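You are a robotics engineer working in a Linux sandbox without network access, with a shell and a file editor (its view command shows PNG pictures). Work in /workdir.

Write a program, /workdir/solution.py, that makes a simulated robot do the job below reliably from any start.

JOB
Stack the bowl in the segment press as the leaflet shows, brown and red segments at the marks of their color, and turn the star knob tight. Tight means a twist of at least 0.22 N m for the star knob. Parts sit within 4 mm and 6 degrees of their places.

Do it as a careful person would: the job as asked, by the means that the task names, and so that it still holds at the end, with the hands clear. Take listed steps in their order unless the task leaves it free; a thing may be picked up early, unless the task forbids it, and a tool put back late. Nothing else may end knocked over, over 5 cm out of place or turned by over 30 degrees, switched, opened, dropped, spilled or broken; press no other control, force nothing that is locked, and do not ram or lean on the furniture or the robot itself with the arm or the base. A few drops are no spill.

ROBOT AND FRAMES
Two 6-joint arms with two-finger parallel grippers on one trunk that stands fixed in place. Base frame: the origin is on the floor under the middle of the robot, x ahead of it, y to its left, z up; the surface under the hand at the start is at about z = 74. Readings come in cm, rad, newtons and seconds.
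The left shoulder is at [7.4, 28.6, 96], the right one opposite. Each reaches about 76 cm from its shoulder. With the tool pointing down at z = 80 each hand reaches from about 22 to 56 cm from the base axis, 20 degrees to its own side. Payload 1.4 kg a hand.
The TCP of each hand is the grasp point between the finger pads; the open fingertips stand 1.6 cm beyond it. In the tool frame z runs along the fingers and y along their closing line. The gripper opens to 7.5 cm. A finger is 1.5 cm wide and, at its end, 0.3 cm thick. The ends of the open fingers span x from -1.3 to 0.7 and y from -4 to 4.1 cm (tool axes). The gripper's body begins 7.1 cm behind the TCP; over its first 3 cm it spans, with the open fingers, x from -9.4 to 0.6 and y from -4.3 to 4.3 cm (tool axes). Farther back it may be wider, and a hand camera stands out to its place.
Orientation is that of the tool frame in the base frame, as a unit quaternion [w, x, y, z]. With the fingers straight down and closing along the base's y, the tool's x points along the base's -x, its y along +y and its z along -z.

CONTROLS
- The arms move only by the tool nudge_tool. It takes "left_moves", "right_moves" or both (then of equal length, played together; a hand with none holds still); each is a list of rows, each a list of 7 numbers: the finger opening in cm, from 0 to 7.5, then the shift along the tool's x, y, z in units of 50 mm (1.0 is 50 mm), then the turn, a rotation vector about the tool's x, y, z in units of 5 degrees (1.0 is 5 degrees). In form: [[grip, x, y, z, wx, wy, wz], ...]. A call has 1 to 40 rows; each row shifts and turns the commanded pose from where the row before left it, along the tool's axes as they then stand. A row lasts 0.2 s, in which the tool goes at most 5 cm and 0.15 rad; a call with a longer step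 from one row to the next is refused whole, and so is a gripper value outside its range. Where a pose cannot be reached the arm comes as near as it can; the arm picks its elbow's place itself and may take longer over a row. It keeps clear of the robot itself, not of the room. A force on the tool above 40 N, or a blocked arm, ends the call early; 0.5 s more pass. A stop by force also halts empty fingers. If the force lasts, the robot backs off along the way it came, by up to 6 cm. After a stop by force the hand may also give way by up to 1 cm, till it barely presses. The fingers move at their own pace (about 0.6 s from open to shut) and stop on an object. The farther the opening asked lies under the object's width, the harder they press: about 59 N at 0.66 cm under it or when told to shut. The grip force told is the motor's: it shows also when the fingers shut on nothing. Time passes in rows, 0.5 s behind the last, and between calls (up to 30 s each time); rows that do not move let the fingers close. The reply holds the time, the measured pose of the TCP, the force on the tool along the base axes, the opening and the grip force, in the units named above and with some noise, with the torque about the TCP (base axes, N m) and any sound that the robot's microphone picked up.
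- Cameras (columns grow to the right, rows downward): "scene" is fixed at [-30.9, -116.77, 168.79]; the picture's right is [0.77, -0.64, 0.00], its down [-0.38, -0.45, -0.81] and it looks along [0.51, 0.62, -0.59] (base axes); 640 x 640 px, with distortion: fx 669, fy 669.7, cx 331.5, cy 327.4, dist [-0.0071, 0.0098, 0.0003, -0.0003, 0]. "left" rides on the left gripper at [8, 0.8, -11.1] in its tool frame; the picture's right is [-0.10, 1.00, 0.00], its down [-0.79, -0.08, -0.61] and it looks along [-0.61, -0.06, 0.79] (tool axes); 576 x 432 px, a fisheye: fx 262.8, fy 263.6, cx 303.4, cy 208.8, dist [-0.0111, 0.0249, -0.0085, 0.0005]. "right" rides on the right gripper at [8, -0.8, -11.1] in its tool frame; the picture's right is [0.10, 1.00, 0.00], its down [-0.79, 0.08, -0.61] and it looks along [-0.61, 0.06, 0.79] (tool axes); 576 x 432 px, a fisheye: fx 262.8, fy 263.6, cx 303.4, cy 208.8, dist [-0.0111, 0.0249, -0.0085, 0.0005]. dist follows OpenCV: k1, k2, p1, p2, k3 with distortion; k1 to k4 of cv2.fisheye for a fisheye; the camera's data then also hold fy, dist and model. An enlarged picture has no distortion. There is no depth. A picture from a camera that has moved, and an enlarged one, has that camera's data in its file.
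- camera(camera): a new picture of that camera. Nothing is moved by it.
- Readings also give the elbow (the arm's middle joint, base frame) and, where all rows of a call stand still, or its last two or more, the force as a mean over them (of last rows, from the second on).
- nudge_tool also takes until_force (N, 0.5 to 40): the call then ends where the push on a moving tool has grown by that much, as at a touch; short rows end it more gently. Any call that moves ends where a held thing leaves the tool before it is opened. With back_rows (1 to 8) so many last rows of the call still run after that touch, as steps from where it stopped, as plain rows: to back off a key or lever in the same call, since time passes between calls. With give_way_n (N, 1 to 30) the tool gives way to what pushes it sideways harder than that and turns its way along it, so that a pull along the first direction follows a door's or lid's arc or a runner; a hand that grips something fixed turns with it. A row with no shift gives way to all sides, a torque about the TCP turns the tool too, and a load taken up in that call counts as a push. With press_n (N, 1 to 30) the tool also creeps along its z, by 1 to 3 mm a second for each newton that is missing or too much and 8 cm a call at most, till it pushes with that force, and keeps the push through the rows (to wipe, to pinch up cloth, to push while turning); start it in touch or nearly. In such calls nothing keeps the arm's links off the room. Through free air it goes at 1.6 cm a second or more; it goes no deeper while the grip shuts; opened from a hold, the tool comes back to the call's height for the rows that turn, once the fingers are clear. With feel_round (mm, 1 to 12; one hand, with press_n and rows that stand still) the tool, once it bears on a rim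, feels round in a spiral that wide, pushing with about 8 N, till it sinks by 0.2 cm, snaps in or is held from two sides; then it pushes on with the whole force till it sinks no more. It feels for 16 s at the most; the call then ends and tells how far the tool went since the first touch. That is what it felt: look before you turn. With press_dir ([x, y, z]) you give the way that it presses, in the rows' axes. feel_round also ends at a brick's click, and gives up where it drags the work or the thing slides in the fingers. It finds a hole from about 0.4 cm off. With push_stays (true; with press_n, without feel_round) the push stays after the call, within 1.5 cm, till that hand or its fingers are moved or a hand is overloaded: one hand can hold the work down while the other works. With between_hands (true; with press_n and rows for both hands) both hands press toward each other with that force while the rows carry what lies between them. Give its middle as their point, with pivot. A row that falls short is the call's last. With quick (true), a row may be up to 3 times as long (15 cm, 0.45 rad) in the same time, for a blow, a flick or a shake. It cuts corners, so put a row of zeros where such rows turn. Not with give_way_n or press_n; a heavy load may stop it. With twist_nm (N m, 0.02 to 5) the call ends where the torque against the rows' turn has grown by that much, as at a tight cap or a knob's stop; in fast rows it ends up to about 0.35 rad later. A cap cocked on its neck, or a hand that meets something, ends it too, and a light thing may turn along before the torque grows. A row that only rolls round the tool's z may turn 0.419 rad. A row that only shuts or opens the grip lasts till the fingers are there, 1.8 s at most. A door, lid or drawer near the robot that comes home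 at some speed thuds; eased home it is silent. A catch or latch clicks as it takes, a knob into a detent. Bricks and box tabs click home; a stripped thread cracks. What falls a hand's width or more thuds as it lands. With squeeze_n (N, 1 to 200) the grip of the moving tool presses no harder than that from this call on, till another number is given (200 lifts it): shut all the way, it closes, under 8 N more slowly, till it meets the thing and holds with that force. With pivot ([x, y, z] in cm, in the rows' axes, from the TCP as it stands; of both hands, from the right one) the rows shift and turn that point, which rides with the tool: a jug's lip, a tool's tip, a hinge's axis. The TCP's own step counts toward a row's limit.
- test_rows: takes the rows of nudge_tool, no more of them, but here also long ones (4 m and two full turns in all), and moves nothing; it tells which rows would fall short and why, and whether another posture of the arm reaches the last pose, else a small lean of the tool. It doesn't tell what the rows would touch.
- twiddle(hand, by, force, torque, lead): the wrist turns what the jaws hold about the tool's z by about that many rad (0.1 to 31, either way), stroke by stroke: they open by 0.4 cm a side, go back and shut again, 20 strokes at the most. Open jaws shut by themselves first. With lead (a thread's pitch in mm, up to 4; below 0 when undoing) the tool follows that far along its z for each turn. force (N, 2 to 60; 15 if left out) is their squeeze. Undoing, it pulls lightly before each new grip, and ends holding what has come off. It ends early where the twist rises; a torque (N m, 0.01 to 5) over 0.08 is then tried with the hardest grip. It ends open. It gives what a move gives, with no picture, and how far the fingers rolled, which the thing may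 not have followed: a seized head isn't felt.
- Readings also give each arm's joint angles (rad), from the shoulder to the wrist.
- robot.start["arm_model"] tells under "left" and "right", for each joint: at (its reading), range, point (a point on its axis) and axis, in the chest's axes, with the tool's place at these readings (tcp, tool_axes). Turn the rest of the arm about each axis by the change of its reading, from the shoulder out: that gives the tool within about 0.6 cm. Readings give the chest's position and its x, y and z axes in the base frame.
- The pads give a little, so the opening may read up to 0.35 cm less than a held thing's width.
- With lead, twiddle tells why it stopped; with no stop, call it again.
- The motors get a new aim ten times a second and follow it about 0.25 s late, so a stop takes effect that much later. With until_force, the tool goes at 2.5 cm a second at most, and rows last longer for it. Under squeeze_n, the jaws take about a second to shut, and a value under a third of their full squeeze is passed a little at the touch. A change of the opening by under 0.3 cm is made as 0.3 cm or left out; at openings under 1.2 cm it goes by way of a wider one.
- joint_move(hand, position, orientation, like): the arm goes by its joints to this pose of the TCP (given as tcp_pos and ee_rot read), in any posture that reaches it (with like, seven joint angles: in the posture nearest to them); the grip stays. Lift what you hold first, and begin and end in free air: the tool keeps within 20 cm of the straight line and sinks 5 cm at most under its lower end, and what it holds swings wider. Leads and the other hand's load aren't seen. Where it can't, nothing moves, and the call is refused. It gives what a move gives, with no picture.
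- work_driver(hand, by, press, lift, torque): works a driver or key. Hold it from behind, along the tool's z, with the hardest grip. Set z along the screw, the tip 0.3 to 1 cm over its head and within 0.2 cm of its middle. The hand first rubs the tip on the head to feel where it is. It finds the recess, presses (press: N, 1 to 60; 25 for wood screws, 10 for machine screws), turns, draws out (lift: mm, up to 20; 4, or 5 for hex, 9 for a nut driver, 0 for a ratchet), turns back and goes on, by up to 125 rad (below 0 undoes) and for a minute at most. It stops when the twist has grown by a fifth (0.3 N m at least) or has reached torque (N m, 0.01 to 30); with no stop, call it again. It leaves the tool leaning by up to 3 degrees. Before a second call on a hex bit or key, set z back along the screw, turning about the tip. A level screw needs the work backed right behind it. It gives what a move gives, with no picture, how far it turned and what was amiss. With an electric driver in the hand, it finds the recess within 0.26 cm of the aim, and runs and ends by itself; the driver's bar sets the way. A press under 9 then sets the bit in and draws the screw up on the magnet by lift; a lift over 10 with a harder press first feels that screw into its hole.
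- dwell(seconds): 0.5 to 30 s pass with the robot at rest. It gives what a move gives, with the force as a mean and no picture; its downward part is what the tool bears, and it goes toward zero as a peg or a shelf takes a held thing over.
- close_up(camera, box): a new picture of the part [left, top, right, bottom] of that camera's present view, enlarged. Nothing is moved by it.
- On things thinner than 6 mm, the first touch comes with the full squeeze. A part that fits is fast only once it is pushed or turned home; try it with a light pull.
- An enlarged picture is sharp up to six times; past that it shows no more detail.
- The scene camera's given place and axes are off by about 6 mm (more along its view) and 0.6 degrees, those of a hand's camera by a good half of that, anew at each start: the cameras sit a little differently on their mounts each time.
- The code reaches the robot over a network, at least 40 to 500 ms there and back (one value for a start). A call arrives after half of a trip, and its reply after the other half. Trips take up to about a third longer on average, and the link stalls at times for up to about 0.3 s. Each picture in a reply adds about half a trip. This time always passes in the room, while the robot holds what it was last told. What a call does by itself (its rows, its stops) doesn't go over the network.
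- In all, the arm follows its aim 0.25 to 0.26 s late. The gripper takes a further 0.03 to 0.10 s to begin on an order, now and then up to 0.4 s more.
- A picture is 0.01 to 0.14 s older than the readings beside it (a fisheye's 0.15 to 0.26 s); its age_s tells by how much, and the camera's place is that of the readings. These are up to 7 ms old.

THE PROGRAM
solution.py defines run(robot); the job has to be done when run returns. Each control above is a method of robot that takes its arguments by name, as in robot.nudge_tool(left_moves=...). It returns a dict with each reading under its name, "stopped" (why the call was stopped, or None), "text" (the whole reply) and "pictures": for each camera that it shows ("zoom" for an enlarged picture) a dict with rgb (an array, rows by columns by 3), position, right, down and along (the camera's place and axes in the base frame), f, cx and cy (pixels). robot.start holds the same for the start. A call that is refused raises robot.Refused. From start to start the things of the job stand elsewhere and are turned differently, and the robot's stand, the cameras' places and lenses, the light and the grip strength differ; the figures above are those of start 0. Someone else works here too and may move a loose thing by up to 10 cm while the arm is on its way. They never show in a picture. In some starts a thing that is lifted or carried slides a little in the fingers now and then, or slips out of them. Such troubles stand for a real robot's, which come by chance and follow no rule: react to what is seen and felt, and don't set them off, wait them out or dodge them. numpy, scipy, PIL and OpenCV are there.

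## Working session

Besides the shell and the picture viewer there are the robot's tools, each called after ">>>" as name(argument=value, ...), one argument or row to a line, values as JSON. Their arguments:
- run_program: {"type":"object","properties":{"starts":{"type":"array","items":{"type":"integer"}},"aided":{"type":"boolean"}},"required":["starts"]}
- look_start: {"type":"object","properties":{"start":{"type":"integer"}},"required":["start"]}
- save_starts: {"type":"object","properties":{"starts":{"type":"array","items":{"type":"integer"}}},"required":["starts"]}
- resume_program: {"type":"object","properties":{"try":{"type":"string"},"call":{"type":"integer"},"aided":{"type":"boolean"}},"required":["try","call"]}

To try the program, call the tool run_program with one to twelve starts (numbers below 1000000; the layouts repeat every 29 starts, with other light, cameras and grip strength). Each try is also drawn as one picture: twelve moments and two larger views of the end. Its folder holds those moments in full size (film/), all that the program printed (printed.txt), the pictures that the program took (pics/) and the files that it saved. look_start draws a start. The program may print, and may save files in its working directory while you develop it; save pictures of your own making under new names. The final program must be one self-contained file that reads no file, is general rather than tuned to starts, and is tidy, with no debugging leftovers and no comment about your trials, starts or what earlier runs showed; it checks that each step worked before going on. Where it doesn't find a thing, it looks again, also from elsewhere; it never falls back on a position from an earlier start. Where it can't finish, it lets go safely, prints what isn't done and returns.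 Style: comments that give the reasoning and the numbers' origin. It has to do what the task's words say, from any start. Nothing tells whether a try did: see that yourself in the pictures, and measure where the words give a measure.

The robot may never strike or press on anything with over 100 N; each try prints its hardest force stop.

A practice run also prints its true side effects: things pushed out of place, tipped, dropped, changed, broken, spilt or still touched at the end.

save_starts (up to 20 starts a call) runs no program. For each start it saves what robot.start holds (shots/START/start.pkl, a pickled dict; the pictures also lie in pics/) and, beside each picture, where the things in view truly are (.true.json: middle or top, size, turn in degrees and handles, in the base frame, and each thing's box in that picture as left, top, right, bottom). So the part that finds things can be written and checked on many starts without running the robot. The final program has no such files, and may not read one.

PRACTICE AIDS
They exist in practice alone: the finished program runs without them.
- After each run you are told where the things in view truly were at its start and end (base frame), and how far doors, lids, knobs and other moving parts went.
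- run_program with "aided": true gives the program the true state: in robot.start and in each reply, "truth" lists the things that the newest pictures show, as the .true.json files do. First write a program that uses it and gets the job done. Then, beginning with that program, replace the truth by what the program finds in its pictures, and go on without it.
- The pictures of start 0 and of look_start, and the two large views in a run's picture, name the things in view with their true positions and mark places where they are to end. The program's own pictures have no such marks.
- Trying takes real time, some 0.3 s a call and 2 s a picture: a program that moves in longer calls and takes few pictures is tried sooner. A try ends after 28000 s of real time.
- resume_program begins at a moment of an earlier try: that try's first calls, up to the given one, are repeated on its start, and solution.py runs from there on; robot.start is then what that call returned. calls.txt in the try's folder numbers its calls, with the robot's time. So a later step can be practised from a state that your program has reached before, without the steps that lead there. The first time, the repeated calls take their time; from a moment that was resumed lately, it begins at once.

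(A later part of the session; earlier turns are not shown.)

```bash
cd /workdir/dev; cat src/38_find.py src/55_room.py
```

```text
# ---------------------------------------------------------------------------------------------
# Finding the board and the parts in pictures.
# ---------------------------------------------------------------------------------------------
class Ground:
    """The board of about 86 x 39 cm on the table; its origin is the middle of its top."""

    def __init__(self, views, near):
        """The board is where a frame of the table's green fits round a field without green."""
        cell, corner, self.half = 0.25, np.asarray(near[:2]) - [45, 75], np.array([19.5, 43.0])
        picture, seen = from_above(views, BOARD, corner, (400, 600), cell)
        red_green, green_blue = np.moveaxis(chroma(picture, [1, 1, 1]), -1, 0)
        green = (red_green < -0.07) & (red_green - green_blue < -0.2)
        votes, best = (seen * np.where(green, 1, -0.5)).astype(np.float32), -np.inf
        for yaw in np.arange(-12, 12.1, 0.5) * DEG:
            local = (np.stack(np.mgrid[-130:131, -205:206], -1) * cell) @ turn(Z * yaw)[:2, :2]
            outside = (np.abs(local) - self.half).max(-1)
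            scores = cv2.matchTemplate(votes, (np.sign(outside) * (np.abs(outside) < 3)).astype(np.float32),
                                       cv2.TM_CCORR)
            if scores.max() > best:
                best, index = scores.max(), np.unravel_index(scores.argmax(), scores.shape)
                self.pose = pose(turn(Z * yaw), [*(corner + cell * np.add(index, [130, 205])), BOARD])
        # The table reaches toward the robot as far as most of what is seen before the board is green.
        local = (corner + cell * np.argwhere(seen) - self.pose[:2, 3]) @ self.pose[:2, :2]
        votes = np.where(green[seen], 1, -0.7) * (np.abs(local[:, 1]) < 50)
        front = max(np.arange(-33, -23, 0.25), key=lambda x: votes[local[:, 0] > x].sum() - 3 * x)
        self.field = Solids([box(front - 2.5, 26, -58, 58, -9, 9)])  # a part may stand out over that edge

    def trim(self, views):
        """Move each edge to where the board's grey ends."""
        edges, offsets = np.zeros((2, 2)), np.arange(-2.5, 2.5, 0.1)
        for axis, side in np.ndindex(2, 2):
            along = np.arange(2 - self.half[1 - axis], self.half[1 - axis] - 2, 0.5)
            local = np.zeros((len(offsets), len(along), 3))
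            local[..., axis], local[..., 1 - axis] = (2 * side - 1) * (self.half[axis] + offsets[:, None]), along
            votes = -0.01 * np.sign(offsets)
            for view in views:
                pixels = view.project(carry(self.pose, local))
                column, row = np.moveaxis(np.clip(pixels, 0, view.size - 1).astype(int), -1, 0)
                grey = view.mask("grey")[row, column] & (view.smooth[row, column, 1] > 0.4 * view.grey[1])
                votes += (view.shows(pixels).all(0) * (grey - 0.3)).sum(1)
            edges[axis, side] = self.half[axis] + offsets[np.cumsum(votes).argmax()] + 0.1
        self.pose, self.half = self.pose @ shift([*(edges[:, 1] - edges[:, 0]) / 2, 0]), edges.mean(1)
        self.corners = np.c_[np.multiply(rectangle(-1, 1, -1, 1), self.half), np.zeros(4)]
        self.solids = Solids([prism_corners(self.corners[:, :2], TABLE - BOARD, 0)])

    def outside(self, points):
        """How far points lie outside the board's outline; negative over it."""
        return (np.abs(carry(inverse(self.pose), points)[..., :2]) - self.half).max(-1)

    def level(self, points):
        return np.where(self.outside(points) < 0, BOARD, TABLE)

    def bears(self, kind, T):
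        """Whether a part lies plainly on the board or on the table, away from the step between them."""
        height = T[2, 3] - kind.drop(T) - self.level(T[:3, 3])
        return kind.nearest_rest(T)[1] < 0.06 and abs(height) < 0.7 and abs(self.outside(T[:3, 3])) > 0.8

    def hiders(self, view, point, radius):
        """The board, if it may hide the foot of a part beside it; 3 mm nearer, so that its rim is left out too."""
        back = unit((view.eye - point) * [1, 1, 0])
        behind = self.outside(point) > max(0.7 * radius, self.outside(point + back) + 0.2)
        return [(self.solids, shift(-0.3 * back) @ self.pose)] * bool(behind)

    def grey(self, views):
        """The board's colour in these views; most of it is bare."""
        points = carry(self.pose, [[x, y, 0] for x in range(-18, 19) for y in range(-42, 43)])
        pixels = [(view, view.project(points)) for view in views]
        colours = np.vstack([view.rgb[tuple(p[view.shows(p)].astype(int).T[::-1])] for view, p in pixels]) + 4.0
        hues = chroma(colours, [1, 1, 1])
        return np.median(colours[np.abs(hues - np.median(hues, 0)).max(1) < 0.06], 0)

    def holds(self, points):
        """Whether parts may lie there: on the board or on a strip of the table round it."""
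        return self.field.distance(carry(inverse(self.pose), points)) < 0

    def region(self, view, test):
        """The pixels whose point at the board's height passes a test."""
        points = view.on_level(np.stack(np.mgrid[2:view.size:4, 2:view.size:4][::-1], -1), BOARD)
        passed = test(points.reshape(-1, 3)).reshape(points.shape[:2]).astype(np.uint8)
        return cv2.resize(passed, (view.size, view.size), interpolation=cv2.INTER_NEAREST) > 0

    def colour(self, view, colour):
        """Which pixels have a material's colour, and which of them cannot be told from the board's edge.

        Steel and black are greys. They stand out against the table, and against the board by their brightness.
        """
        if colour not in view.maps:
            if colour in HUES:
                mask = view.mask(colour)
            else:
                value, board = view.smooth.mean(-1), self.region(view, lambda points: self.outside(points) < 0)
                grey, reach = view.mask("grey"), int(5 * view.scale(view.on_level(np.full(2, view.size / 2), BOARD)))
                bare = (grey & board).astype(np.float32) + 1e-3
                for _ in range(2):
                    around = cv2.blur(value * bare, (2 * reach + 1,) * 2) / cv2.blur(bare, (2 * reach + 1,) * 2)
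                    bare *= np.where(np.abs(value - around) < 0.15 * around, 1, 0.1)
                if colour == "black":
                    mask = grey & (value < np.where(board, 0.75 * around, 0.7 * view.grey[1]))
                    mask |= value < 0.3 * view.grey[1]  # too dark to have a hue of its own
                else:
                    mask = np.where(board, (value > 1.12 * around) & (grey | view.mask("green")), grey & (value > 40))
            rim = self.rim(view) if colour in ("maple", "steel") else np.zeros_like(mask)
            view.maps[colour] = mask, rim & ~(mask & (value > 1.12 * around)) if colour == "steel" else rim
        return view.maps[colour]

    def rim(self, view):
        """The pixels of the board's edge, whose plywood looks like maple."""
        mask = np.zeros((view.size, view.size), np.uint8)
        for a, b in zip(self.corners, np.roll(self.corners, -1, 0)):
            line = carry(self.pose, np.linspace(a, b, 30))
            line = line[(line - view.eye) @ view.pose[:3, 2] > 4]
            facing = np.cross(self.pose[:3, :3] @ (b - a), Z) @ (view.eye - carry(self.pose, a)) > 0
            for piece in zip(line, line[1:]):
                pixels = view.project(np.vstack([piece, piece - Z * (BOARD - TABLE) * facing]))
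                hull = cv2.convexHull(np.clip(pixels, -3000, 3000).astype(np.int32))
                cv2.fillConvexPoly(mask, hull, 1)
                cv2.polylines(mask, [hull], True, 1, int(np.clip(0.9 * view.scale(piece[0]), 1, 100)))
        return mask > 0


def in_line(view, point, radius, bodies):
    """The bodies that overlap, as the camera sees them, a ball round a point."""
    ray, out = unit(point - view.eye), []
    for solids, T in bodies:
        middle = carry(T, solids.middle) - view.eye
        if middle @ ray > -solids.radius and norm(np.cross(middle, ray)) < solids.radius + 1.2 * radius:
            out.append((solids, T))
    return out


def covered(view, bodies, grown=0.0):
    """The pixels that show the bodies, or lie within grown cm of them."""
    mask = np.zeros((view.size, view.size), np.uint8)
    for solids, T in bodies:
        middle = carry(T, solids.middle)
        if (middle - view.eye) @ view.pose[:3, 2] > 0.6 * solids.radius:
            pixels = 2 * int(min(grown * view.scale(middle), 25)) + 1
            mask |= cv2.dilate(view.silhouette(solids, T), np.ones((pixels, pixels)))
    return mask > 0


def band_round(silhouette, pixels):
    return cv2.dilate(silhouette, np.ones((2 * pixels + 3,) * 2)) - cv2.dilate(silhouette, np.ones((3, 3)))


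def stability(kind, T, ground, bodies):
    """Up to 1, how well a pose could last: the part is borne, propped if it leans, and not inside another."""
    corners = carry(T, kind.solids.points)
    from_bodies = min([apart((kind.solids, T), body, 3) for body in bodies], default=3)
    air = min((corners[:, 2] - ground.level(corners)).min(), from_bodies)
    # Leaning on the board's edge, its middle is beside the board.
    propped = from_bodies < 0.5 or -0.33 < ground.outside(T[:3, 3]) / kind.radius < 1.2
    lean = 0 if propped else kind.nearest_rest(T)[1]
    return np.interp(air, [0.7, 2.0], [1, 0.55]) * np.interp(lean, [0.08, 0.25], [1, 0.72]) * \
        np.interp(from_bodies, [-1.0, -0.4], [0.75, 1])


def rate(view, kind, fit, others, ground):
    """A fit's score from 0 to 1: its edges match, it has its colour, and that colour ends with it."""
    silhouette = view.silhouette(kind.solids, fit.pose)
    mask, rim = ground.colour(view, kind.colour)
    judged = (view.blind == 0) & ~others & ~rim
    inside = (cv2.erode(silhouette, np.ones((3, 3))) > 0) & judged
    if inside.sum() <= 0.3 * silhouette.sum() or not fit.count:
        return 0.0
    fill, whole = min(1.0, 0.1 + mask[inside].mean()), 1 - 0.4 * (others | (view.blind > 0))[silhouette > 0].mean()
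    if kind is WASHER:  # it mirrors its surroundings, and seen edge-on it is like any corner of the board
        plain = (view.mask("grey") | view.mask("green"))[inside].mean()
        facing = abs(unit(view.eye - fit.pose[:3, 3]) @ fit.pose[:3, 2])
        return whole * fit.match * min(1, 0.2 + plain) * min(1, 0.85 + 0.3 * fill) * min(1, 0.55 + 1.3 * facing)
    band = (band_round(silhouette, max(2, int(0.4 * view.scale(fit.pose[:3, 3])))) > 0) & judged
    spill = (mask & band).sum() / max(band.sum(), 1)
    return whole * (0.3 + 0.7 * fit.match) * fill * (1 - (0.3 if kind is KNOB else 0.6) * spill)


def orientations(kind, leaning, rests=None):
    """Poses on z = 0 in which the part may lie; leaning ones are tipped over an edge."""
    poses = []
    for down in kind.rests[:rests]:
        repeats = kind.folds if abs(down[2]) > 0.99 else 1 + kind.flips * (abs(down[0]) > 0.99)
        yaws = np.arange(0, 360 / repeats, min(15, 120 / repeats) * (1 + leaning)) if repeats else [0]
        poses += [kind.lying(down, yaw * DEG) for yaw in yaws]
    if leaning:
        tilt = np.arctan2(1.5, 1.1 * kind.radius)
        turned = [turn(polar(tilt, way)) @ T[:3, :3] for T in poses for way in POCKETS[::2]]
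        poses = [pose(R, Z * kind.drop(R)) for R in turned]
    return poses


def search(view, kind, point, reach, bodies, ground, guesses=None):
    """The best fit of a part within reach of a point, from any rest or from the guessed poses.

    Outlines are compared in a small picture. Parts at the board's edge or on the press may lean.
    """
    small = view.towards(point, kind.radius + reach + 1.2, np.clip(45 / kind.radius, 9, 18))
    bodies = in_line(view, point, kind.radius + reach, bodies) + ground.hiders(view, point, kind.radius)
    in_front = [(solids, T) for solids, T in bodies if solids is not PRESS.solids]
    others, scale = covered(small, in_front), small.scale(point)
    mask, rim = ground.colour(small, kind.colour)
    colour = np.where((small.blind > 0) | others | rim, 0.4, mask).astype(np.float32)
    uneven = abs(ground.outside(point)) < kind.radius or point[2] > BOARD + kind.half + 1.5

    def best_of(poses, tilt, tries=5):
        ranked = []
        for T in poses:
            silhouette, cut = small.silhouette(kind.solids, T), int(reach * scale)
            template = silhouette - 0.7 * band_round(silhouette, int(0.5 * scale)).astype(np.float32)
            fills = cv2.matchTemplate(colour, template[cut:-cut, cut:-cut], cv2.TM_CCORR) / silhouette.sum()
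            shifts = np.subtract(cv2.minMaxLoc(fills)[3], cut) + square_grid(4, 2)
            shifts = square_grid(cut, 2) if kind is WASHER else shifts
            scores = edge_scores(Outline(small, kind.shape, T, most=90), shifts, 3)
            scores += 0.15 * fills[tuple((shifts + cut).T[::-1])] if kind is WASHER else fills.max()
            ranked.append((scores.max(), swung(small, T, shifts[scores.argmax()])))
        fits = []
        for _, T in sorted(ranked, key=lambda entry: -entry[0])[:tries]:
            spread = [1.5, 1.5, 1.0 if uneven else 0.25, tilt, tilt, 0.3]
            if guesses is None and not uneven:
                T[:3, 3] = small.on_level(small.project(T[:3, 3]), ground.level(point) + kind.drop(T))
            if tilt > 0.1:
                T = fit_edges(small, kind.shape, T, spread, 9, bodies).pose
            fit = fit_edges(small, kind.shape, T, spread, 6, bodies)
            fit.score = rate(small, kind, fit, others, ground) * stability(kind, fit.pose, ground, bodies)
            fits.append(fit)
        return max(fits, key=lambda fit: fit.score), tilt

    def laid(poses):
        floor = max(ground.level(point), point[2] - kind.half - 1.0) if uneven else ground.level(point)
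        return [pose(T[:3, :3], small.on_level(small.centre, floor + T[2, 3])) for T in poses]

    poses = guesses or laid(orientations(kind, False))
    fit, tilt = best_of(poses, 0.05, 9) if kind is KNOB else best_of(poses, 0.015)  # the knob rolls on its hub's rim
    if uneven:
        # A free tilt always fits better, the more so if it can hide the washer's faint flank.
        loose, handicap = [best_of(poses, 0.2)], 0.7 if kind is WASHER else 0.2
        if guesses is None and max(fit.score, loose[0][0].score) < 0.85:
            loose.append(best_of(laid(orientations(kind, True)), 0.2, 12))
        fit, tilt = max([(fit, tilt)] + loose, key=lambda entry: entry[0].score - handicap * entry[1])
    if fit.count and view.scale(point) > 1.2 * scale:
        spread = [1.5, 1.5, 1.0 if uneven else 0.25, tilt, tilt, 0.3]
        fine = fit_edges(view, kind.shape, fit.pose, spread, int(2.5 * view.scale(point) / scale), bodies)
        fit.pose, fit.information = fine.pose, fine.information
    return fit


def resting_point(view, pixel, kind, bodies, ground):
    """Where a part's middle is, if it shows at that pixel and rests on the ground or on a body."""
    points = view.on_level(np.tile(pixel, (60, 1)), np.linspace(BOARD + 14, TABLE, 60)[:, None])
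    under = points - Z * kind.half
    borne = under[:, 2] <= ground.level(points) + 0.15
    for solids, T in bodies:
        borne |= solids.distance(carry(inverse(T), under)) < -0.05
    return points[borne.argmax()]


def seeds(view, kind, bodies, ground, anywhere):
    """Places in a view where a part may be that the bodies do not explain: (promise, point, reach).

    The press and its marks show many colours, so it is searched only if the part may be anywhere.
    """
    mask, rim = ground.colour(view, kind.colour)
    alike = [other.solids for other in STOCK if other.colour == kind.colour]
    known = [(solids, T) for solids, T in bodies if not anywhere or solids in alike]
    free = ground.region(view, ground.holds) & (view.blind == 0) & ~covered(view, known, 0.5)
    masks = [mask & ~rim & free]
    if kind is WASHER:  # a sharp edge parts it from a patch of light beside it, and its hole is a dark spot
        masks.append(masks[0] & (np.hypot(*(slope[..., 0] for slope in view.slopes)) < 0.02))
        value, cm = view.smooth[..., 1], view.scale(view.on_level(np.full(2, view.size / 2), BOARD))
        kernel = cv2.getStructuringElement(cv2.MORPH_ELLIPSE, (int(np.clip(1.8 * cm, 9, 61)),) * 2)
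        spots = (value < 0.45 * cv2.morphologyEx(value, cv2.MORPH_CLOSE, kernel)) & view.mask("grey") & free
        masks.append(cv2.dilate(cv2.morphologyEx(spots.astype(np.uint8), cv2.MORPH_OPEN, np.ones((3, 3))), kernel) > 0)
    border = cv2.dilate(np.pad(view.blind[2:-2, 2:-2], 2, constant_values=1), np.ones((5, 5))) > 0
    found = []
    for mask in masks:
        opened = cv2.morphologyEx(mask.astype(np.uint8), cv2.MORPH_OPEN, np.ones((3, 3)))
        _, labels, boxes, _ = cv2.connectedComponentsWithStats(opened)
        for label in 1 + np.flatnonzero(boxes[1:, 4] > 25):
            x, y, width, height, area = boxes[label]
            point = resting_point(view, [x + width / 2, y + height / 2], kind, bodies if anywhere else [], ground)
            scale, cut = view.scale(point), label in labels[border]
            size = max(width, height) / scale / 2
            if size < 2.5 * kind.radius + 3 and area / scale ** 2 > 0.4 * kind.radius ** 2:
                promise = (0.4 if cut else 1) / norm(point - view.eye)
                found.append((promise, point, np.clip(size - 0.7 * kind.radius, 1.6, 5) + 2 * cut))
    return found


def discover(views, kind, bodies, ground, least=0.55, anywhere=False):
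    """Fits of all parts of a kind that the views show besides the bodies, the best first."""
    found, tried = [], []
    for _ in range(3):  # parts that touch form one blob, which gives them up one after the other
        known = list(bodies) + [(kind.solids, fit.pose) for fit in found]
        places = [(*seed, view) for view in views for seed in seeds(view, kind, known, ground, anywhere)]
        before = len(found)
        for _, point, reach, view in sorted(places, key=lambda place: -place[0])[:30]:
            if any(norm(point - fit.pose[:3, 3]) < kind.radius for fit in found[before:]) or \
                    any(view is old and norm(point - spot) < 0.7 for old, spot in tried):
                continue
            tried.append((view, point))
            fit = search(view, kind, point, reach, list(bodies) + [(kind.solids, f.pose) for f in found], ground)
            apart = all(norm(fit.pose[:3, 3] - other.pose[:3, 3]) > max(1.9, 0.8 * kind.radius) for other in found)
            if fit.score > least and apart and ground.holds(fit.pose[None, :3, 3])[0]:
                found.append(fit)
        if len(found) == before:
            break
    return sorted(found, key=lambda fit: -fit.score)
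# ---------------------------------------------------------------------------------------------
# What stands where, and ways through it.
# ---------------------------------------------------------------------------------------------
FIXED = np.eye(4)
HOVER = 4.5  # from this much higher, the hand's camera sees a part past the fingertips
TABLE_TOP = Solids([box(-20, 130, -130, 130, TABLE - 10, TABLE)])
# The shelf that carries the arms, the mast behind it, and the two turrets.
TRUNK = Solids([box(-8, 16.4, -44, 44, 78, 85.8), box(-10, 1, -6, 6, 85, 180),
                *(prism_corners(regular(6.5, 8), 85, 101) + [6, y, 0] for y in (-30, 30))])
# Until the table has been seen, the hands keep above the press's rod and before the leaflet.
UNSEEN = Solids([box(16, 130, -130, 130, TABLE, 92.5), box(60, 130, -130, 130, 92, 102)])
# Behind the board stand a tray and the leaflet, which leans back by 22 degrees.
BEHIND = Solids([[[x, y, z] for y in (-60, 60) for x, z in ((-0.3, 2.5), (8.5, 26), (40, 26), (40, 2.5))]])


class Thing:
    """A part and where it was last seen. One that sits in the press has a seat, its pose on the press."""

    def __init__(self, kind, T):
        self.kind, self.pose, self.seat = kind, T, None
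        self.lost, self.hunted, self.failures = T is None, False, 0
        self.spurned = []  # the tool's poses in attempts to pick it up from where it lies

    @property
    def body(self):
        return self.kind.solids, self.pose


def raised(arm, q, height):
    T = arm.tool_at(q)
    return q if T[2, 3] > height else arm.nearest(shift(Z * (height - T[2, 3])) @ T, q)


def over(arm, start, goal, free):
    """The lowest way that goes up, across and down, if there is one."""
    if free(start, goal):
        return [goal]
    for height in (85, 88, 92, 96, 100, 105):
        up, down = raised(arm, start, height), raised(arm, goal, height)
        for way in ([up, goal], [down, goal], [up, down, goal]):
            if all(free(a, b) for a, b in zip([start] + way, way)):
                return way
    return None


def around(arm, start, goal, free):
    """A way found by growing a tree of short legs from each end until the two see each other."""
    random, trees = np.random.default_rng(0), [[[start]], [[goal]]]
    for attempt in range(240):
        tree, opposite = trees[attempt % 2], trees[1 - attempt % 2]
        way = tree[random.integers(len(tree))]
        q = way[-1] + random.normal(size=6) * [0.2, 0.15, 0.2, 0.3, 0.2, 0.5] * random.uniform(0.3, 1.5)
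        q = raised(arm, q, arm.tool_at(way[-1])[2, 3])
        if arm.leeway(q) > 0.04 and free(way[-1], q):
            tree.append(way + [q])
            nearest = min(opposite, key=lambda other_way: norm(other_way[-1] - q))
            if free(q, nearest[-1]):
                first, second = (nearest, tree[-1]) if attempt % 2 else (tree[-1], nearest)
                return first[1:] + second[::-1]
    return None


class Room:
    def __init__(self, arms):
        self.arms, self.things, self.press, self.ground = arms, [], None, None

    def move_press(self, T):
        self.press = T
        for thing in self.things:
            if thing.seat is not None:
                thing.pose = T @ thing.seat

    def stack(self):
        """The press and the parts that are fixed in it, as one shape."""
        return PRESS.joined([(t.kind.shape, t.seat) for t in self.things if t.seat is not None and t.kind is not KNOB])

    def bodies(self, but=None):
        for arm in self.arms:
            if arm.load:
                arm.load.thing.pose = arm.tool @ inverse(arm.load.grip)
        return [(PRESS.solids, self.press)] + [t.body for t in self.things if t is not but and not t.lost]

    def lift(self, thing):
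        """How far a part is raised before it is carried off; one that may be round the rod has to clear it."""
        over_rod = BOARD + ROD_TOP + 1.2 - thing.pose[2, 3] + thing.kind.drop(thing.pose)
        return max(HOVER, over_rod) if norm((thing.pose - self.press)[:2, 3]) < 0.7 * thing.kind.radius else HOVER

    def obstacles(self, but=None):
        if self.ground is None:
            return [(TRUNK, FIXED), (UNSEEN, FIXED)]
        ground = self.ground
        # A part that lies behind the board shows that there is room for it.
        back = 0 if but is None else carry(inverse(ground.pose), but.pose[:3, 3])[0] + 3
        behind = ground.pose @ shift(X * max(ground.half[0], back))
        return [(ground.solids, ground.pose), *self.bodies(but), (TABLE_TOP, FIXED), (TRUNK, FIXED), (BEHIND, behind)]

    def clearance(self, arm, q, opening, obstacles, most, held=None, enough=-np.inf, guard=0.6):
        """The least distance of the arm, and of what it holds, from the obstacles; it stops under enough."""
        tool, balls, gripper = arm.tool_at(q), arm.chain.balls(q) + arm.errors[6:9], hand(opening, arm.side)
        movers = [(gripper, tool)] + ([(held.thing.kind.solids, tool @ inverse(held.grip))] if held else [])
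        for solids, T in obstacles:
            if solids.radius > 9:
                most = min(most, solids.distance(carry(inverse(T), balls)).min() - 4.5)
            for mover in movers:
                most = apart((solids, T), mover, most)
            if most < enough:
                return most
        # The robot keeps the commanded pose 0.6 cm from its body, and that pose leads the read one by the joints' lag.
        return min(most, apart((TRUNK, FIXED), (gripper, arm.chain.forward(q - arm.errors[:6])), most + 2) - guard)

    def route(self, arm, goal):
        """A list of joint angles that ends with the goal, or None, and whether there is room to go fast.

        The arm cuts corners by about 1 cm, and things are known to 1 cm. So it keeps 2.2 cm away where it can,
        and gains distance as it leaves a tight place; along the press's rod it cannot.
        """
        held, start = arm.load, arm.joints
        opening = arm.opening if held else max(arm.opening, arm.grip)
        obstacles = self.obstacles(held and held.thing) + [(hand(arm.other.opening, arm.other.side), arm.other.tool)]
        ends = [(arm.tool_at(q)[:3, 3], self.clearance(arm, q, opening, obstacles, 2.2, held)) for q in (start, goal)]

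        def free(a, b, margin, gain, loss):
            count = int(np.abs(b - a) @ [50, 50, 45, 25, 20, 13] / 2.5) + 2
            for t in sorted(np.linspace(0, 1, count), key=lambda t: (7.7 * t + 0.15) % 1):
                q = a + t * (b - a)
                place = arm.tool_at(q)[:3, 3]
                need = min(margin, *(least * (1 - loss) - 0.15 + gain * norm(place - end) for end, least in ends))
                if self.clearance(arm, q, opening, obstacles, margin, held, need) < need:
                    return False
            return True

        roomy, narrow, tight = (functools.partial(free, margin=margin, gain=gain, loss=loss)
                                for margin, gain, loss in ((2.2, 0.2, 0), (2.2, 0.05, 0.25), (1.0, 0.02, 0.6)))
        for finder, test in ((over, roomy), (over, narrow), (around, roomy), (around, narrow), (over, tight),
                             (around, tight)):
            way = finder(arm, start, goal, test)
            if way:
                return way, test is roomy
        return None, False

    def free_spots(self, thing, count=14):
        """Places on the board, spread out, at which a part can be put down."""
        ground, radius = self.ground, thing.kind.radius
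        spots = carry(ground.pose, [[x, y, 0] for x in np.arange(-18, 18, 1.5) for y in np.arange(-42, 42, 1.5)])
        room = np.minimum(PRESS.solids.distance(carry(inverse(self.press), spots + Z)), 2 - ground.outside(spots))
        for solids, T in self.bodies(thing)[1:]:
            room = np.minimum(room, np.linalg.norm((spots - T[:3, 3])[:, :2], axis=1) - 0.9 * solids.radius)
        room -= radius
        reach = np.sort([np.linalg.norm((spots - arm.foot)[:, :2], axis=1) for arm in self.arms], 0)
        # Roomy places that both arms reach come first.
        merit = np.minimum(room, 4.5) - 0.1 * np.maximum(reach[1] - 45, 0) - 0.2 * np.maximum(reach[0] - 42, 0)
        merit[(room < 1.2) | (ground.outside(spots) > -0.6 * radius - 1.5)] = -np.inf
        chosen = []
        while len(chosen) < count and merit.max() > -np.inf:
            chosen.append(spots[merit.argmax()])
            merit[np.linalg.norm(spots - chosen[-1], axis=1) < 6] = -np.inf
        return chosen
```

```bash
cd /workdir/dev; cat src/50_arm.py; cat src/60_plan.py
```

```text
# ---------------------------------------------------------------------------------------------
# One arm: where it truly is, how it is moved, and its camera.
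# ---------------------------------------------------------------------------------------------
class Arm:
    """Joint angles come in three sorts: aim is commanded, read is told, joints is what they truly are.

    errors, which the Gauge finds, holds six joint offsets, a shift of the whole arm, and for each joint the
    share of its lag (aim less read) by which its link lags further, unseen by the motor.
    """

    def __init__(self, robot, side):
        self.robot, self.side = robot, side
        self.chain = Chain(robot.start, side)
        self.errors, self.learnt = np.zeros(15), np.zeros((2, 6))
        self.note(robot.start)
        self.aim, self.grip, self.anchored, self.interrupted = self.read.copy(), 7.5, False, None
        self.other, self.load = None, None  # the other arm, and the plan by which this one holds a part
        self.lens = robot.start["pictures"][side]
        self.mount = inverse(self.read_pose) @ camera_pose(self.lens)
        self.foot = self.chain.points[0]
        self.grey = np.full(3, 140.0)  # the board's colour as this camera sees it, once that is measured

    def note(self, reply):
        w, x, y, z = reply[self.side + "_ee_rot"]
        self.read_pose = pose(Rotation.from_quat([x, y, z, w]).as_matrix(), reply[self.side + "_tcp_pos"])
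        # The TCP's pose is told more finely than the joint angles are, except with the arm stretched out.
        coarse, fine = np.array(reply[self.side + "_joint angles"])[JOINTS], self.chain.backward(self.read_pose)
        self.read = fine if np.abs(np.nan_to_num(fine) - coarse).max() < 0.004 else coarse
        self.opening, self.squeeze = reply[self.side + "_opening"], reply[self.side + "_gripper_force"]
        self.force = np.array(reply.get(self.side + "_mean force", reply[self.side + "_force"]))
        self.torque = np.array(reply[self.side + "_torque"])
        self.reply = reply

    def joints_at(self, read, aim):
        return read + self.errors[:6] - self.errors[9:] * (aim - read)

    @property
    def joints(self):
        return self.joints_at(self.read, self.aim)

    def tool_at(self, q):
        return shift(self.errors[6:9]) @ self.chain.forward(q)

    def joints_for(self, tools):
        return self.chain.backward(shift(-self.errors[6:9]) @ tools)

    def leeway(self, q):
        return self.chain.leeway(q - self.errors[:6])

    def nearest(self, tool, q, leeway=0.08):
        """Joint angles near q that bring the TCP to a pose's place, leaning the tool where it has to."""
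        offsets = self.errors[:6]
        low, high = self.chain.low + offsets + leeway, self.chain.high + offsets - leeway
        return self.chain.nearest(shift(-self.errors[6:9]) @ tool, q, low, high)

    @property
    def tool(self):
        return self.tool_at(self.joints)

    def camera_at(self, read, aim):
        return self.tool_at(self.joints_at(read, aim)) @ self.mount

    @property
    def camera(self):
        return self.tool @ self.mount

    def anchor(self):
        """Make the commanded pose known: joint_move sets it outright, while rows only add to it."""
        T = self.chain.forward(self.aim)
        x, y, z, w = Rotation.from_matrix(T[:3, :3]).as_quat().tolist()
        with contextlib.suppress(self.robot.Refused):  # then it is tried again before the next move
            self.note(self.robot.joint_move(hand=self.side, position=T[:3, 3].tolist(), orientation=[w, x, y, z],
                                            like=np.insert(self.aim, 2, 0).tolist()))
            self.anchored = True

    def rows(self, aims, pace):
        """Rows through a chain of aims, at pace times the longest step allowed, easing in and out."""
        aims = np.array([self.aim] + list(aims))
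        lengths = [0.0]
        for a, b in zip(aims, aims[1:]):
            steps = np.array([self.chain.jacobian(a + t * (b - a)) @ (b - a) for t in (0, 0.33, 0.67, 1)])
            lengths.append(lengths[-1] + max(np.linalg.norm(steps[:, :3], axis=1).max() / 5,
                                             np.linalg.norm(steps[:, 3:], axis=1).max() / 0.15, 1e-6))
        whole = lengths[-1] / (0.93 * pace)
        weights = np.r_[0.5, np.ones(int(np.ceil(whole - 1.2))), 0.5, 0.2] if whole > 2 else np.ones(int(whole) + 1)
        rows, T = [], self.chain.forward(self.aim)
        for s in np.cumsum(weights) / weights.sum() * lengths[-1]:
            aim = np.array([np.interp(s, lengths, column) for column in aims.T])
            step = inverse(T) @ self.chain.forward(aim)
            rows.append((aim, np.r_[step[:3, 3] / 5, turn_vector(step[:3, :3]) / (5 * DEG)].tolist()))
            T = self.chain.forward(aim)
        return rows

    def play(self, rows, **options):
        """Send rows in calls of 40 at the most. Returns why the arm was stopped, if it was."""
        if not self.anchored:
            self.anchor()
        for first in range(0, len(rows), 40):
            batch = rows[first:first + 40]
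            moves = [[float(self.grip)] + row for _, row in batch]
            self.note(self.robot.nudge_tool(**{self.side + "_moves": moves}, **options))
            self.aim = batch[-1][0]
            astray = np.abs(self.aim - self.read).max() > 0.17  # friction and a load leave half of that at most
            short = astray or "out of reach" in self.reply["text"]
            self.interrupted = self.reply["stopped"] or ("fell short" if short else None)
            if self.interrupted:  # a stop resets the commanded poses of both arms
                self.aim, self.anchored, self.other.anchored = self.read.copy(), False, False
                self.anchor()
                return self.interrupted
        return None

    def lag(self, q, way):
        """The lag that friction leaves after moving that way; the shoulder's grows with the arm's reach."""
        points = self.chain.joint_points(q)
        friction = np.array([7.5, max(0.8 * norm((points[5] - points[1])[:2]) - 4, 6), 18, 19, 16, 14])
        return (friction * way + [0, -4, -2.5, 0, 0, 0]) / 1000 + np.where(way > 0, *self.learnt)

    def aim_for(self, q, ways):
        return q - self.errors[:6] + (1 + self.errors[9:]) * self.lag(q, ways)

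    def follow(self, path, pace=0.7, still=2, free=True, **options):
        """Go through a list of true joint angles, leading each joint by its lag.

        After a move through free air, what the lags turned out to be is kept for the next small one.
        """
        aims, last, ways = [], self.joints, np.zeros(6)
        aim = np.clip(self.aim, self.aim_for(last, -np.ones(6)), self.aim_for(last, np.ones(6)))
        for q in path:
            moving = np.abs(q - last) > 0.0008
            ways = np.where(moving, np.sign(q - last), ways)
            aim = np.where(moving, self.aim_for(q, ways), aim)
            aims.append(np.clip(aim, self.chain.low + 0.003, self.chain.high - 0.003))
            last = np.where(moving, q, last)
        far = np.abs(last - self.joints).max() > 0.25
        stopped = self.play(self.rows(aims, pace) + [(aims[-1], [0.0] * 6)] * still, **options)
        if free and not stopped:
            surprise = self.aim - self.read - self.lag(last, ways)
            self.learnt += 0.7 * surprise * [ways > 0, ways < 0]
            self.learnt = np.clip(self.learnt * (0.4 if far else 1), -0.012, 0.012)
        return stopped

    def trace(self, tools, pace, **options):
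        """Move the tool through a list of poses, leaning it where one cannot be reached."""
        path = [self.joints]
        for T in tools:
            q = self.joints_for(T)
            path.append(q if self.leeway(q) > 0.01 else self.nearest(T, path[-1], 0.04))
        return self.follow(path[1:], pace, **options)

    def glide(self, goal, pace=0.35, **options):
        """Move the tool along a straight line."""
        step = gap(self.tool, goal)
        shares = np.linspace(0, 1, int(norm(step[:3]) / 2.5) + 2)[1:]
        return self.trace([nudged(self.tool, share * step) for share in shares], pace, **options)

    def correct(self, goal, weights=(1, 1, 0.4, 4, 4, 4), point=None, pace=0.3, free=True):
        """One small move toward a pose, judged at a point that rides with the tool. Each joint that moves
        misses by some mrad, the more so if it turns back, so few are moved. Returns whether any was."""
        q, lever = self.joints, np.eye(6)
        if point is not None:
            lever[:3, 3:] = np.cross(point - self.tool[:3, 3], np.eye(3))
        lever *= np.array(weights)[:, None]
        miss, J = lever @ gap(self.tool, goal), lever @ self.chain.jacobian(q)
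        options = []
        for chosen in np.ndindex((2,) * 6):
            step = np.linalg.lstsq(J * chosen, miss, rcond=1e-6)[0]
            turning = np.sign(step) != np.sign(self.aim - self.read)
            scatter = np.linalg.norm(J, axis=0) * chosen * np.where(turning, 0.0025, 0.0012)
            if not any(chosen) or self.leeway(q + step) > 0.01:
                options.append((norm(miss - J @ step) ** 2 + norm(scatter) ** 2, chosen, step))
        _, chosen, step = min(options, key=lambda option: option[0])
        if any(chosen):
            self.follow([q + step], pace, free=free)
        return any(chosen)

    def settle(self, goal, within, tries=3):
        for _ in range(tries):
            miss = gap(self.tool, goal)
            if norm(miss * [1, 1, 1, 4, 4, 4]) < within or not self.correct(goal, (1, 1, 1, 4, 4, 4)):
                break

    def set_grip(self, opening, **options):
        self.grip = opening
        return self.play([(self.aim, [0.0] * 6)], **options)

    def window(self, low, high):
        """An enlarged picture between two corners, given as slopes off the camera's axis."""
        f, centre, size = self.lens["f"], np.array([self.lens["cx"], self.lens["cy"]]), self.lens["rgb"].shape[1::-1]
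        # The enlargement spans the box's corners after undistorting, so the box is found by iteration.
        # The lens is close enough to an ideal fisheye for that.
        box = np.arctan([low, high])
        for _ in range(12):
            corners = np.array([[x, y] for x in box[:, 0] for y in box[:, 1]])
            angles = np.maximum(np.linalg.norm(corners, axis=1, keepdims=True), 1e-6)
            slopes = corners * np.tan(np.minimum(angles, 1.4)) / angles
            box = box + 0.7 * (np.arctan([low, high]) - np.arctan([slopes.min(0), slopes.max(0)]))
            box = np.clip(box, -centre / f, (size - centre) / f)
        reply = self.robot.close_up(camera=self.side, box=(centre + f * box).ravel().tolist())
        picture = reply["pictures"]["zoom"]
        view = View(picture["rgb"], picture["f"], [picture["cx"], picture["cy"]], self.camera, self.grey)
        view.blind = cv2.dilate(view.silhouette(hand(self.opening, self.side), self.tool, 9), np.ones((7, 7)))
        view.arm, view.readings = self, (self.read, self.aim)
        return view

    def look_round(self):
        """A wide picture of what lies under and round the fingers."""
        return self.window([-0.68, -1.0], [0.68, 0.36])

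    def look(self, points, least=0.2):
        """An enlarged picture of some points."""
        local = carry(inverse(self.camera), points)
        slopes = np.clip(local[:, :2] / np.maximum(local[:, 2:], 1), [-1.5, -1.05], [1.5, 0.4])
        middle, half = (slopes.min(0) + slopes.max(0)) / 2, max(np.ptp(slopes, axis=0).max(), least) / 2
        return self.window(middle - half, middle + half)

    def look_at(self, point, radius):
        return self.look([point + polar(radius, angle) for angle in POCKETS])

    def find_mount(self):
        """Find how the camera sits on the hand from the outline of the fingers, which must be empty."""
        view = self.window([-0.55, -0.55], [0.55, 0.55])
        view.pose, view.blind = self.mount, np.zeros_like(view.blind)
        shape, spread = finger_outline(self.opening), [0.5, 0.3, 0.5, 0.005, 0.005, 0.005]
        fit = max((fit_edges(view, shape, T, spread, 20, prior=np.eye(4))
                   for T in slide_onto_edges(view, shape, np.eye(4), 0.7)), key=lambda fit: fit.match)
        if fit.match > 0.7:
            self.mount = inverse(fit.pose) @ self.mount
        return fit.match > 0.7


class Gauge:
    """A Kalman filter over the errors of both arms and the press's x, y and yaw, fed with views of the press."""

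    def __init__(self, arms):
        # Offsets that add up to the stated 2 to 6 degrees; the first joint has by far the most play.
        mean = [0, 0, -0.015, -0.015, 0, 0, -0.6, 0, 0.3, 0.33, 0.04, 0.03, 0.08, 0.08, 0.1]
        spread = [0.015, 0.01, 0.015, 0.04, 0.035, 0.045, 1.2, 0.4, 0.3, 0.1, 0.03, 0.03, 0.06, 0.06, 0.06]
        self.arms, self.state = arms, np.r_[mean, mean, 0, 0, 0]
        self.covariance = np.diag(np.square(np.r_[spread, spread, 1, 1, 1]))
        for number, arm in enumerate(arms):
            arm.errors = self.state[15 * number:15 * number + 15]

    @property
    def press(self):
        return pose(turn(Z * self.state[32]), [self.state[30], self.state[31], BOARD])

    def forget_press(self, T):
        self.state[30:] = T[0, 3], T[1, 3], yaw_of(T)
        self.covariance[30:], self.covariance[:, 30:] = 0, 0
        self.covariance[30:, 30:] = np.diag([25, 25, 0.1])

    def slopes(self, arm, point):
        """How a pose that the arm's camera sees at a point moves with the state, and how far it strays besides."""
        lever, H, first = np.eye(6), np.zeros((6, 33)), 15 * self.arms.index(arm)
        lever[:3, 3:] = np.cross(point - arm.tool[:3, 3], np.eye(3))
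        J = lever @ arm.chain.jacobian(arm.joints)
        H[:, first:first + 15] = np.c_[J, np.eye(6)[:, :3], -J * (arm.aim - arm.read)]
        # What this model of an arm leaves unexplained is about 0.8 mm and 0.2 degrees at the tool.
        return H, lever @ np.diag([0.08 ** 2] * 3 + [0.0035 ** 2] * 3) @ lever.T

    def take(self, H, noise, miss, gate):
        """One step of the filter, unless the measurement is too unlikely. Returns whether it was taken."""
        weight = np.linalg.inv(H @ self.covariance @ H.T + noise)
        likely = miss @ weight @ miss < gate
        if likely:
            gain = self.covariance @ H.T @ weight
            self.state += gain @ miss
            self.covariance -= gain @ H @ self.covariance
        return likely

    def update(self, arm, view, fit):
        """Take in a fit of the press to a view that the arm has just taken; both move to the new camera pose."""
        seen = inverse(view.pose) @ fit.pose
        T = arm.camera @ seen
        H, noise = self.slopes(arm, T[:3, 3])
        H[[0, 1, 5], [30, 31, 32]] = -1
        noise += np.linalg.inv(fit.information + 1e-3 * np.eye(6))
        if not self.take(H, noise, gap(T, self.press), 60):  # it may have been moved
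            self.forget_press(T)
            self.take(H, noise, gap(T, self.press), 100)
        view.pose, fit.pose = arm.camera, arm.camera @ seen

    def level(self, arm, view, fit, height):
        """Take in that a part seen from close by has its middle at a known height. Its size tells that to 1.5 mm."""
        seen = inverse(view.pose) @ fit.pose
        T = arm.camera @ seen
        H, noise = self.slopes(arm, T[:3, 3])
        self.take(H[2:3], noise[2:3, 2:3] + 0.15 ** 2, np.array([height - T[2, 3]]), 16)
        view.pose, fit.pose = arm.camera, arm.camera @ seen
# ---------------------------------------------------------------------------------------------
# Planning grips. A part may have to be put down on its way, to be turned over or to change hands.
# ---------------------------------------------------------------------------------------------
ANGLES = 72  # directions from which the fingers come, round the closing line
CARRY_COST = 10


class Seat:
    """A place in the press. A part arrives at the height arrival over it, and is last aimed at the height gate."""

    def __init__(self, kind, bottom, radius=0.0, angle=0.0, rim=ROD_TOP):
        self.kind, self.thing = kind, None
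        self.spurned = []  # the tool's poses in attempts that failed
        self.pose = spin(Z * angle) @ shift([radius, 0, bottom + kind.half])
        self.gate = rim - bottom + 0.35
        self.play = 0.15 if kind in RINGS else 0.05
        self.arrival = HOVER if radius else ROD_TOP - bottom + 1.6


@functools.lru_cache(maxsize=None)
def grips_of(kind, pinch):
    """The tool's poses in the part's frame by way round and angle, and whether only the pads touch it there."""
    point, closing = np.array(pinch.point), np.array(pinch.closing)
    first = unit(np.cross(closing, np.cross(-Z if abs(closing[2]) < 0.9 else X, closing)))
    grips, fair = np.zeros((2, ANGLES, 4, 4)), np.zeros((2, ANGLES), bool)
    for side, angle in np.ndindex(2, ANGLES):
        y, z = closing * (1 - 2 * side), turn(closing * angle * 2 * np.pi / ANGLES) @ first
        grips[side, angle] = grip = pose(np.array([np.cross(y, z), y, z]).T, point + (pinch.depth - TIP) * z)
        fair[side, angle] = all(apart((hand(pinch.width + wider, "left"), grip), (kind.solids, FIXED), 1) > 0.05
                                for wider in (0.3, 1.8))
    return grips, fair


def skewed(pinch):
    """Pinches that meet the faces 13 degrees askew. They hold well enough to bring a part to a better place."""
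    closing = np.array(pinch.closing)
    across = np.cross(closing, Z if abs(closing[2]) < 0.9 else X)
    return [pinch._replace(closing=tuple(turn(13 * DEG * axis) @ closing), width=pinch.width + 0.4, cost=pinch.cost + 6)
            for axis in (across, -across, np.cross(across, closing), np.cross(closing, across))]


def approach(kind, T, tool):
    """The shift from a grip to where the fingers are clear of the part: upward, but along the pads."""
    way = unit(Z - tool[2, 1] * tool[:3, 1])
    top = (carry(T, kind.shape.corners) @ way).max()
    return way * max(HOVER, top - carry(tool, Z * TIP) @ way + 2.0)


def posture_costs(arms, tools, lift, floor):
    """What speaks against each tool pose, for each arm: lean, and joints near their ends there or a lift higher."""
    costs = np.full((len(arms), *tools.shape[:-2]), np.inf, np.float32)
    extremes = np.array([[-0.47, 0, TIP], [0.62, 0, TIP], [-9.4, 0, -5.5], [9.8, 0, -11], [8.2, 0, -9.3]])
    lowest = (tools[..., 2, :3] @ extremes.T).min(-1) + tools[..., 2, 3]
    fair = (tools[..., 2, 2] < -np.cos(63 * DEG)) & (lowest > floor + 0.1)
    low = tools[fair]
    lean = np.arccos(np.minimum(-low[:, 2, 2], 1))
    for arm, cost in zip(arms, costs):
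        if len(low) and np.linalg.norm(low[:, :2, 3] - arm.foot[:2], axis=1).min() < 74:
            leeway = arm.leeway(arm.joints_for(np.array([low, shift(Z * lift) @ low]))).min(0)
            strain = 2.5 * (lean / (30 * DEG)) ** 2 + 4 * np.maximum(1 - leeway / 0.25, 0)
            cost[fair] = np.where(leeway > 0.06, strain, np.inf)
    return costs


def hook_for(room, arm, ring):
    """A tool pose with the shut fingertips in a ring's hole, the deeper the better, and a free pull toward the arm.

    A ring that leans on the board's edge comes level as it is drawn up, so the pull then sinks.
    """
    kind, centre, obstacles = ring.kind, ring.pose[:3, 3], room.obstacles(ring)
    outward, axis = np.arctan2(*(centre - arm.foot)[1::-1]), ring.pose[:3, 2] / ring.pose[2, 2]
    rim = centre[2] + kind.half + axis @ polar(0.7 * kind.radius, outward)  # the top of the near wall

    def is_free(pull):
        return room.ground.level(centre + 1.5 * pull) < rim - kind.half and all(
            apart((kind.solids, shift(share * pull) @ ring.pose), body, 1) > 0.5
            for share in (0.3, 0.65, 1) for body in room.bodies(ring))

    def is_clear(tool, way, bodies):
        joints = arm.joints_for(np.array([shift(share * way) @ tool for share in np.linspace(0, 1, 5)]))
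        return arm.leeway(joints).min() > 0.05 and all(room.clearance(arm, q, 0, bodies, 0.3) >= 0.3 for q in joints)

    pulls = list(filter(is_free, (-polar(9, outward + swing * DEG) for swing in (0, 20, -20, 40, -40))))
    for depth, lean, roll, beyond, pull in itertools.product(
            (1.3, 1.0, 0.7), range(30, 61, 3), (90, -90, 45, -45, 0), np.arange(-3, 2.1, 0.5), pulls):
        R = turn(Z * outward) @ turn(-Y * lean * DEG) @ turn(Z * roll * DEG) @ DOWN
        tool = pose(R, centre * [1, 1, 0] - beyond * unit(pull) + Z * (rim - depth) - R @ (TIP * Z))
        way = pull + Z * min(room.ground.level(centre + pull) + 0.9 + depth - rim, 0)
        if is_clear(tool, Z * HOVER, [ring.body] + obstacles) and is_clear(tool, way, obstacles):
            return tool, way
    return None, None


class Plan:
    """The first carry on the cheapest way of a thing to one of some seats; its cost is infinite if there is none.

    Places are where it lies, the seats, and rests on free spots. Postures are costed for all of them at once; the
    slower test for collisions is made only along the way that seems best, until a way passes.
    effort 0 allows one carry only, 1 detours, 2 also skewed pinches and less room round the fingers, and 3 the
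    pinches that give a poor hold.
    held is the plan by which the thing has been picked up already; with aside, it has to be put down first.
    """

    def __init__(self, room, thing, seats, effort, held=None, aside=False):
        self.room, self.thing, self.seats, self.effort, kind = room, thing, seats, effort, thing.kind
        self.obstacles, self.first = room.obstacles(thing), 1 + len(seats)
        self.pinches = [pinch for pinch in kind.pinches if pinch.cost < 10 or effort == 3]
        self.pinches += [other for pinch in self.pinches for other in skewed(pinch) if effort > 1 and pinch.cost < 6]
        if held:
            self.pinches.append(held.pinch._replace(point=tuple(carry(held.grip, Z * (TIP - held.pinch.depth))),
                                                    closing=tuple(held.grip[:3, 1])))
        grips, fair = map(np.array, zip(*(grips_of(kind, pinch) for pinch in self.pinches)))
        self.grips = kind.symmetries @ grips[:, :, :, None]
        stands = [shift(spot) @ T for spot in room.free_spots(thing, 13 if effort == 1 else 8)
                  for T in orientations(kind, False, kind.stands)[::1 + (kind.folds == 1)]] if effort else []
        self.places = np.array([thing.pose] + [room.press @ seat.pose for seat in seats] + stands)
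        lifts = [room.lift(thing)] + [seat.arrival for seat in seats] + [HOVER] * len(stands)
        costs = np.stack([posture_costs(room.arms, T @ self.grips, lift, BOARD if number else TABLE)
                          for number, (T, lift) in enumerate(zip(self.places, lifts))], 1)
        if kind in (SPIDER, DISC, WASHER):  # a leaning hand cocks them on the rod, and its camera misses the press
            costs[:, 1:self.first] *= 4
        fair[-1] |= bool(held)
        costs += np.where(fair, np.array([pinch.cost / 2 for pinch in self.pinches])[:, None, None], np.inf)[..., None]
        for end in (thing.pose, room.press):  # short carries are better
            costs[:, self.first:].T[...] += 0.02 * np.linalg.norm((self.places - end)[self.first:, :2, 3], axis=1)[:, None]
        unfit = [pinch.cost >= 6 for pinch in self.pinches]  # for going into the press
        costs[:, 1:self.first, unfit[:-1] + [aside] if held else unfit] = np.inf
        for place, spurned in enumerate([thing.spurned] + [seat.spurned for seat in seats]):
            tools = self.places[place] @ self.grips
            for T in spurned:
                alike = tools[..., :3, 1] @ T[:3, 1]
                costs[:, place, ((alike if place else np.abs(alike)) > 0.9) & (tools[..., :3, 2] @ T[:3, 2] > 0.9)] += 5
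        if kind is KNOB:  # it is turned in the grip in which it arrives
            costs[:, 1:self.first, self.grips[..., 2, 2] > -0.995] = np.inf
        passed = set()
        if held:
            angle = int((grips[-1, 0, :, :3, 2] @ held.grip[:3, 2]).argmax())
            station = room.arms.index(held.arm), 0, len(self.pinches) - 1, 0, angle, 0
            costs[:, 0], costs[:, 1:self.first, -1, :, np.arange(ANGLES) != angle] = np.inf, np.inf
            costs[station] = 0
            passed.add(station)
        self.cost = np.inf
        self.choose(costs, passed)

    def choose(self, costs, passed):
        least = costs.min(-1)
        for _ in range(150):
            cost, stations = self.cheapest(least)
            stations = [(*station, int(costs[station].argmin())) for station in stations]
            doubtful = [station for station in stations if station not in passed]
            for arm, place, pinch, side, angle, symmetry in doubtful:
                # Neighbours of a grip that fails are likely to be tried next, so they are tested right away.
                for step in sorted(range(-4, 5), key=abs):
                    station = arm, place, pinch, side, (angle + step) % ANGLES, symmetry
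                    if station not in passed and costs[station] < np.inf:
                        if self.fits(station):
                            passed.add(station)
                            break
                        costs[station] = np.inf
                        least[station[:-1]] = costs[station[:-1]].min()
            if all(station in passed for station in stations):
                break
        if stations and all(station in passed for station in stations):
            pick, put = stations[:2]
            self.stations = stations
            self.cost, self.arm, self.pinch = cost, self.room.arms[pick[0]], self.pinches[pick[2]]
            self.grip, self.seat = self.grips[pick[2:]], self.seat_at(put[1])
            self.tool = self.places[put[1]] @ self.grips[put[2:]]  # where the part is to be let go
            self.target = self.tool @ inverse(self.grip)

    def cheapest(self, least):
        """The least total cost, and the stations on that way: (arm, place, pinch, way round, angle)."""
        first, slack = self.first, self.thing.kind.slack * ANGLES // 360
        tilts = np.arange(-slack, slack + 1)
        puts = least.copy()
        for tilt in tilts:
            np.minimum(puts[:, first:], np.roll(least[:, first:], -tilt, -1) + 0.4 * abs(int(tilt)), puts[:, first:])
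        to_go = np.full(len(self.places), np.inf, np.float32)
        for _ in range(4 if len(self.places) > first else 1):
            to_go[0], to_go[1:first] = np.inf, 0
            onward = puts + to_go[:, None, None, None]
            totals = least + onward.min(1, keepdims=True)
            to_go = CARRY_COST + totals.min((0, 2, 3, 4))
        place, stations = 0, []
        while to_go[0] < np.inf and not 0 < place < first:
            arm, pinch, side, angle = map(int, np.unravel_index(totals[:, place].argmin(), totals[:, place].shape))
            stations.append((arm, place, pinch, side, angle))
            place = int(onward[arm, :, pinch, side, angle].argmin())
            if place >= first:
                angles = (angle + tilts) % ANGLES
                angle = int(angles[(least[arm, place, pinch, side, angles] + 0.4 * np.abs(tilts)).argmin()])
            stations.append((arm, place, pinch, side, angle))
        return float(to_go[0]), stations

    def seat_at(self, place):
        return self.seats[place - 1] if 0 < place < self.first else None

    def fits(self, station):
        arm, place, pinch = station[:3]
        return self.is_clear(self.room.arms[arm], self.places[place], self.grips[station[2:]],
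                             self.pinches[pinch].width, self.seat_at(place))

    def spare(self, seat=None):
        """How much wider than the part the fingers open, and how far they keep from other things."""
        return (0.7, 0.08) if seat or self.effort > 1 else (1.8, 0.27)

    def is_clear(self, arm, T, grip, width, seat=None):
        """Whether the open hand can come to a grip of the part at T, and leave it."""
        tool, (wider, margin) = T @ grip, self.spare(seat)
        away = Z * seat.arrival if seat else approach(self.thing.kind, T, tool)
        guard = 1.6 if seat and self.effort < 2 else 0.6  # feeling for a seat takes room
        for share in np.linspace(0, 1, int(norm(away) / 2) + 1):
            q, need = arm.joints_for(shift(share * away) @ tool), margin + 0.02 * share * norm(away)
            if arm.leeway(q) < 0.04 or \
                    self.room.clearance(arm, q, width + wider, self.obstacles, 1, None, need, guard) < need:
                return False
        return True
```

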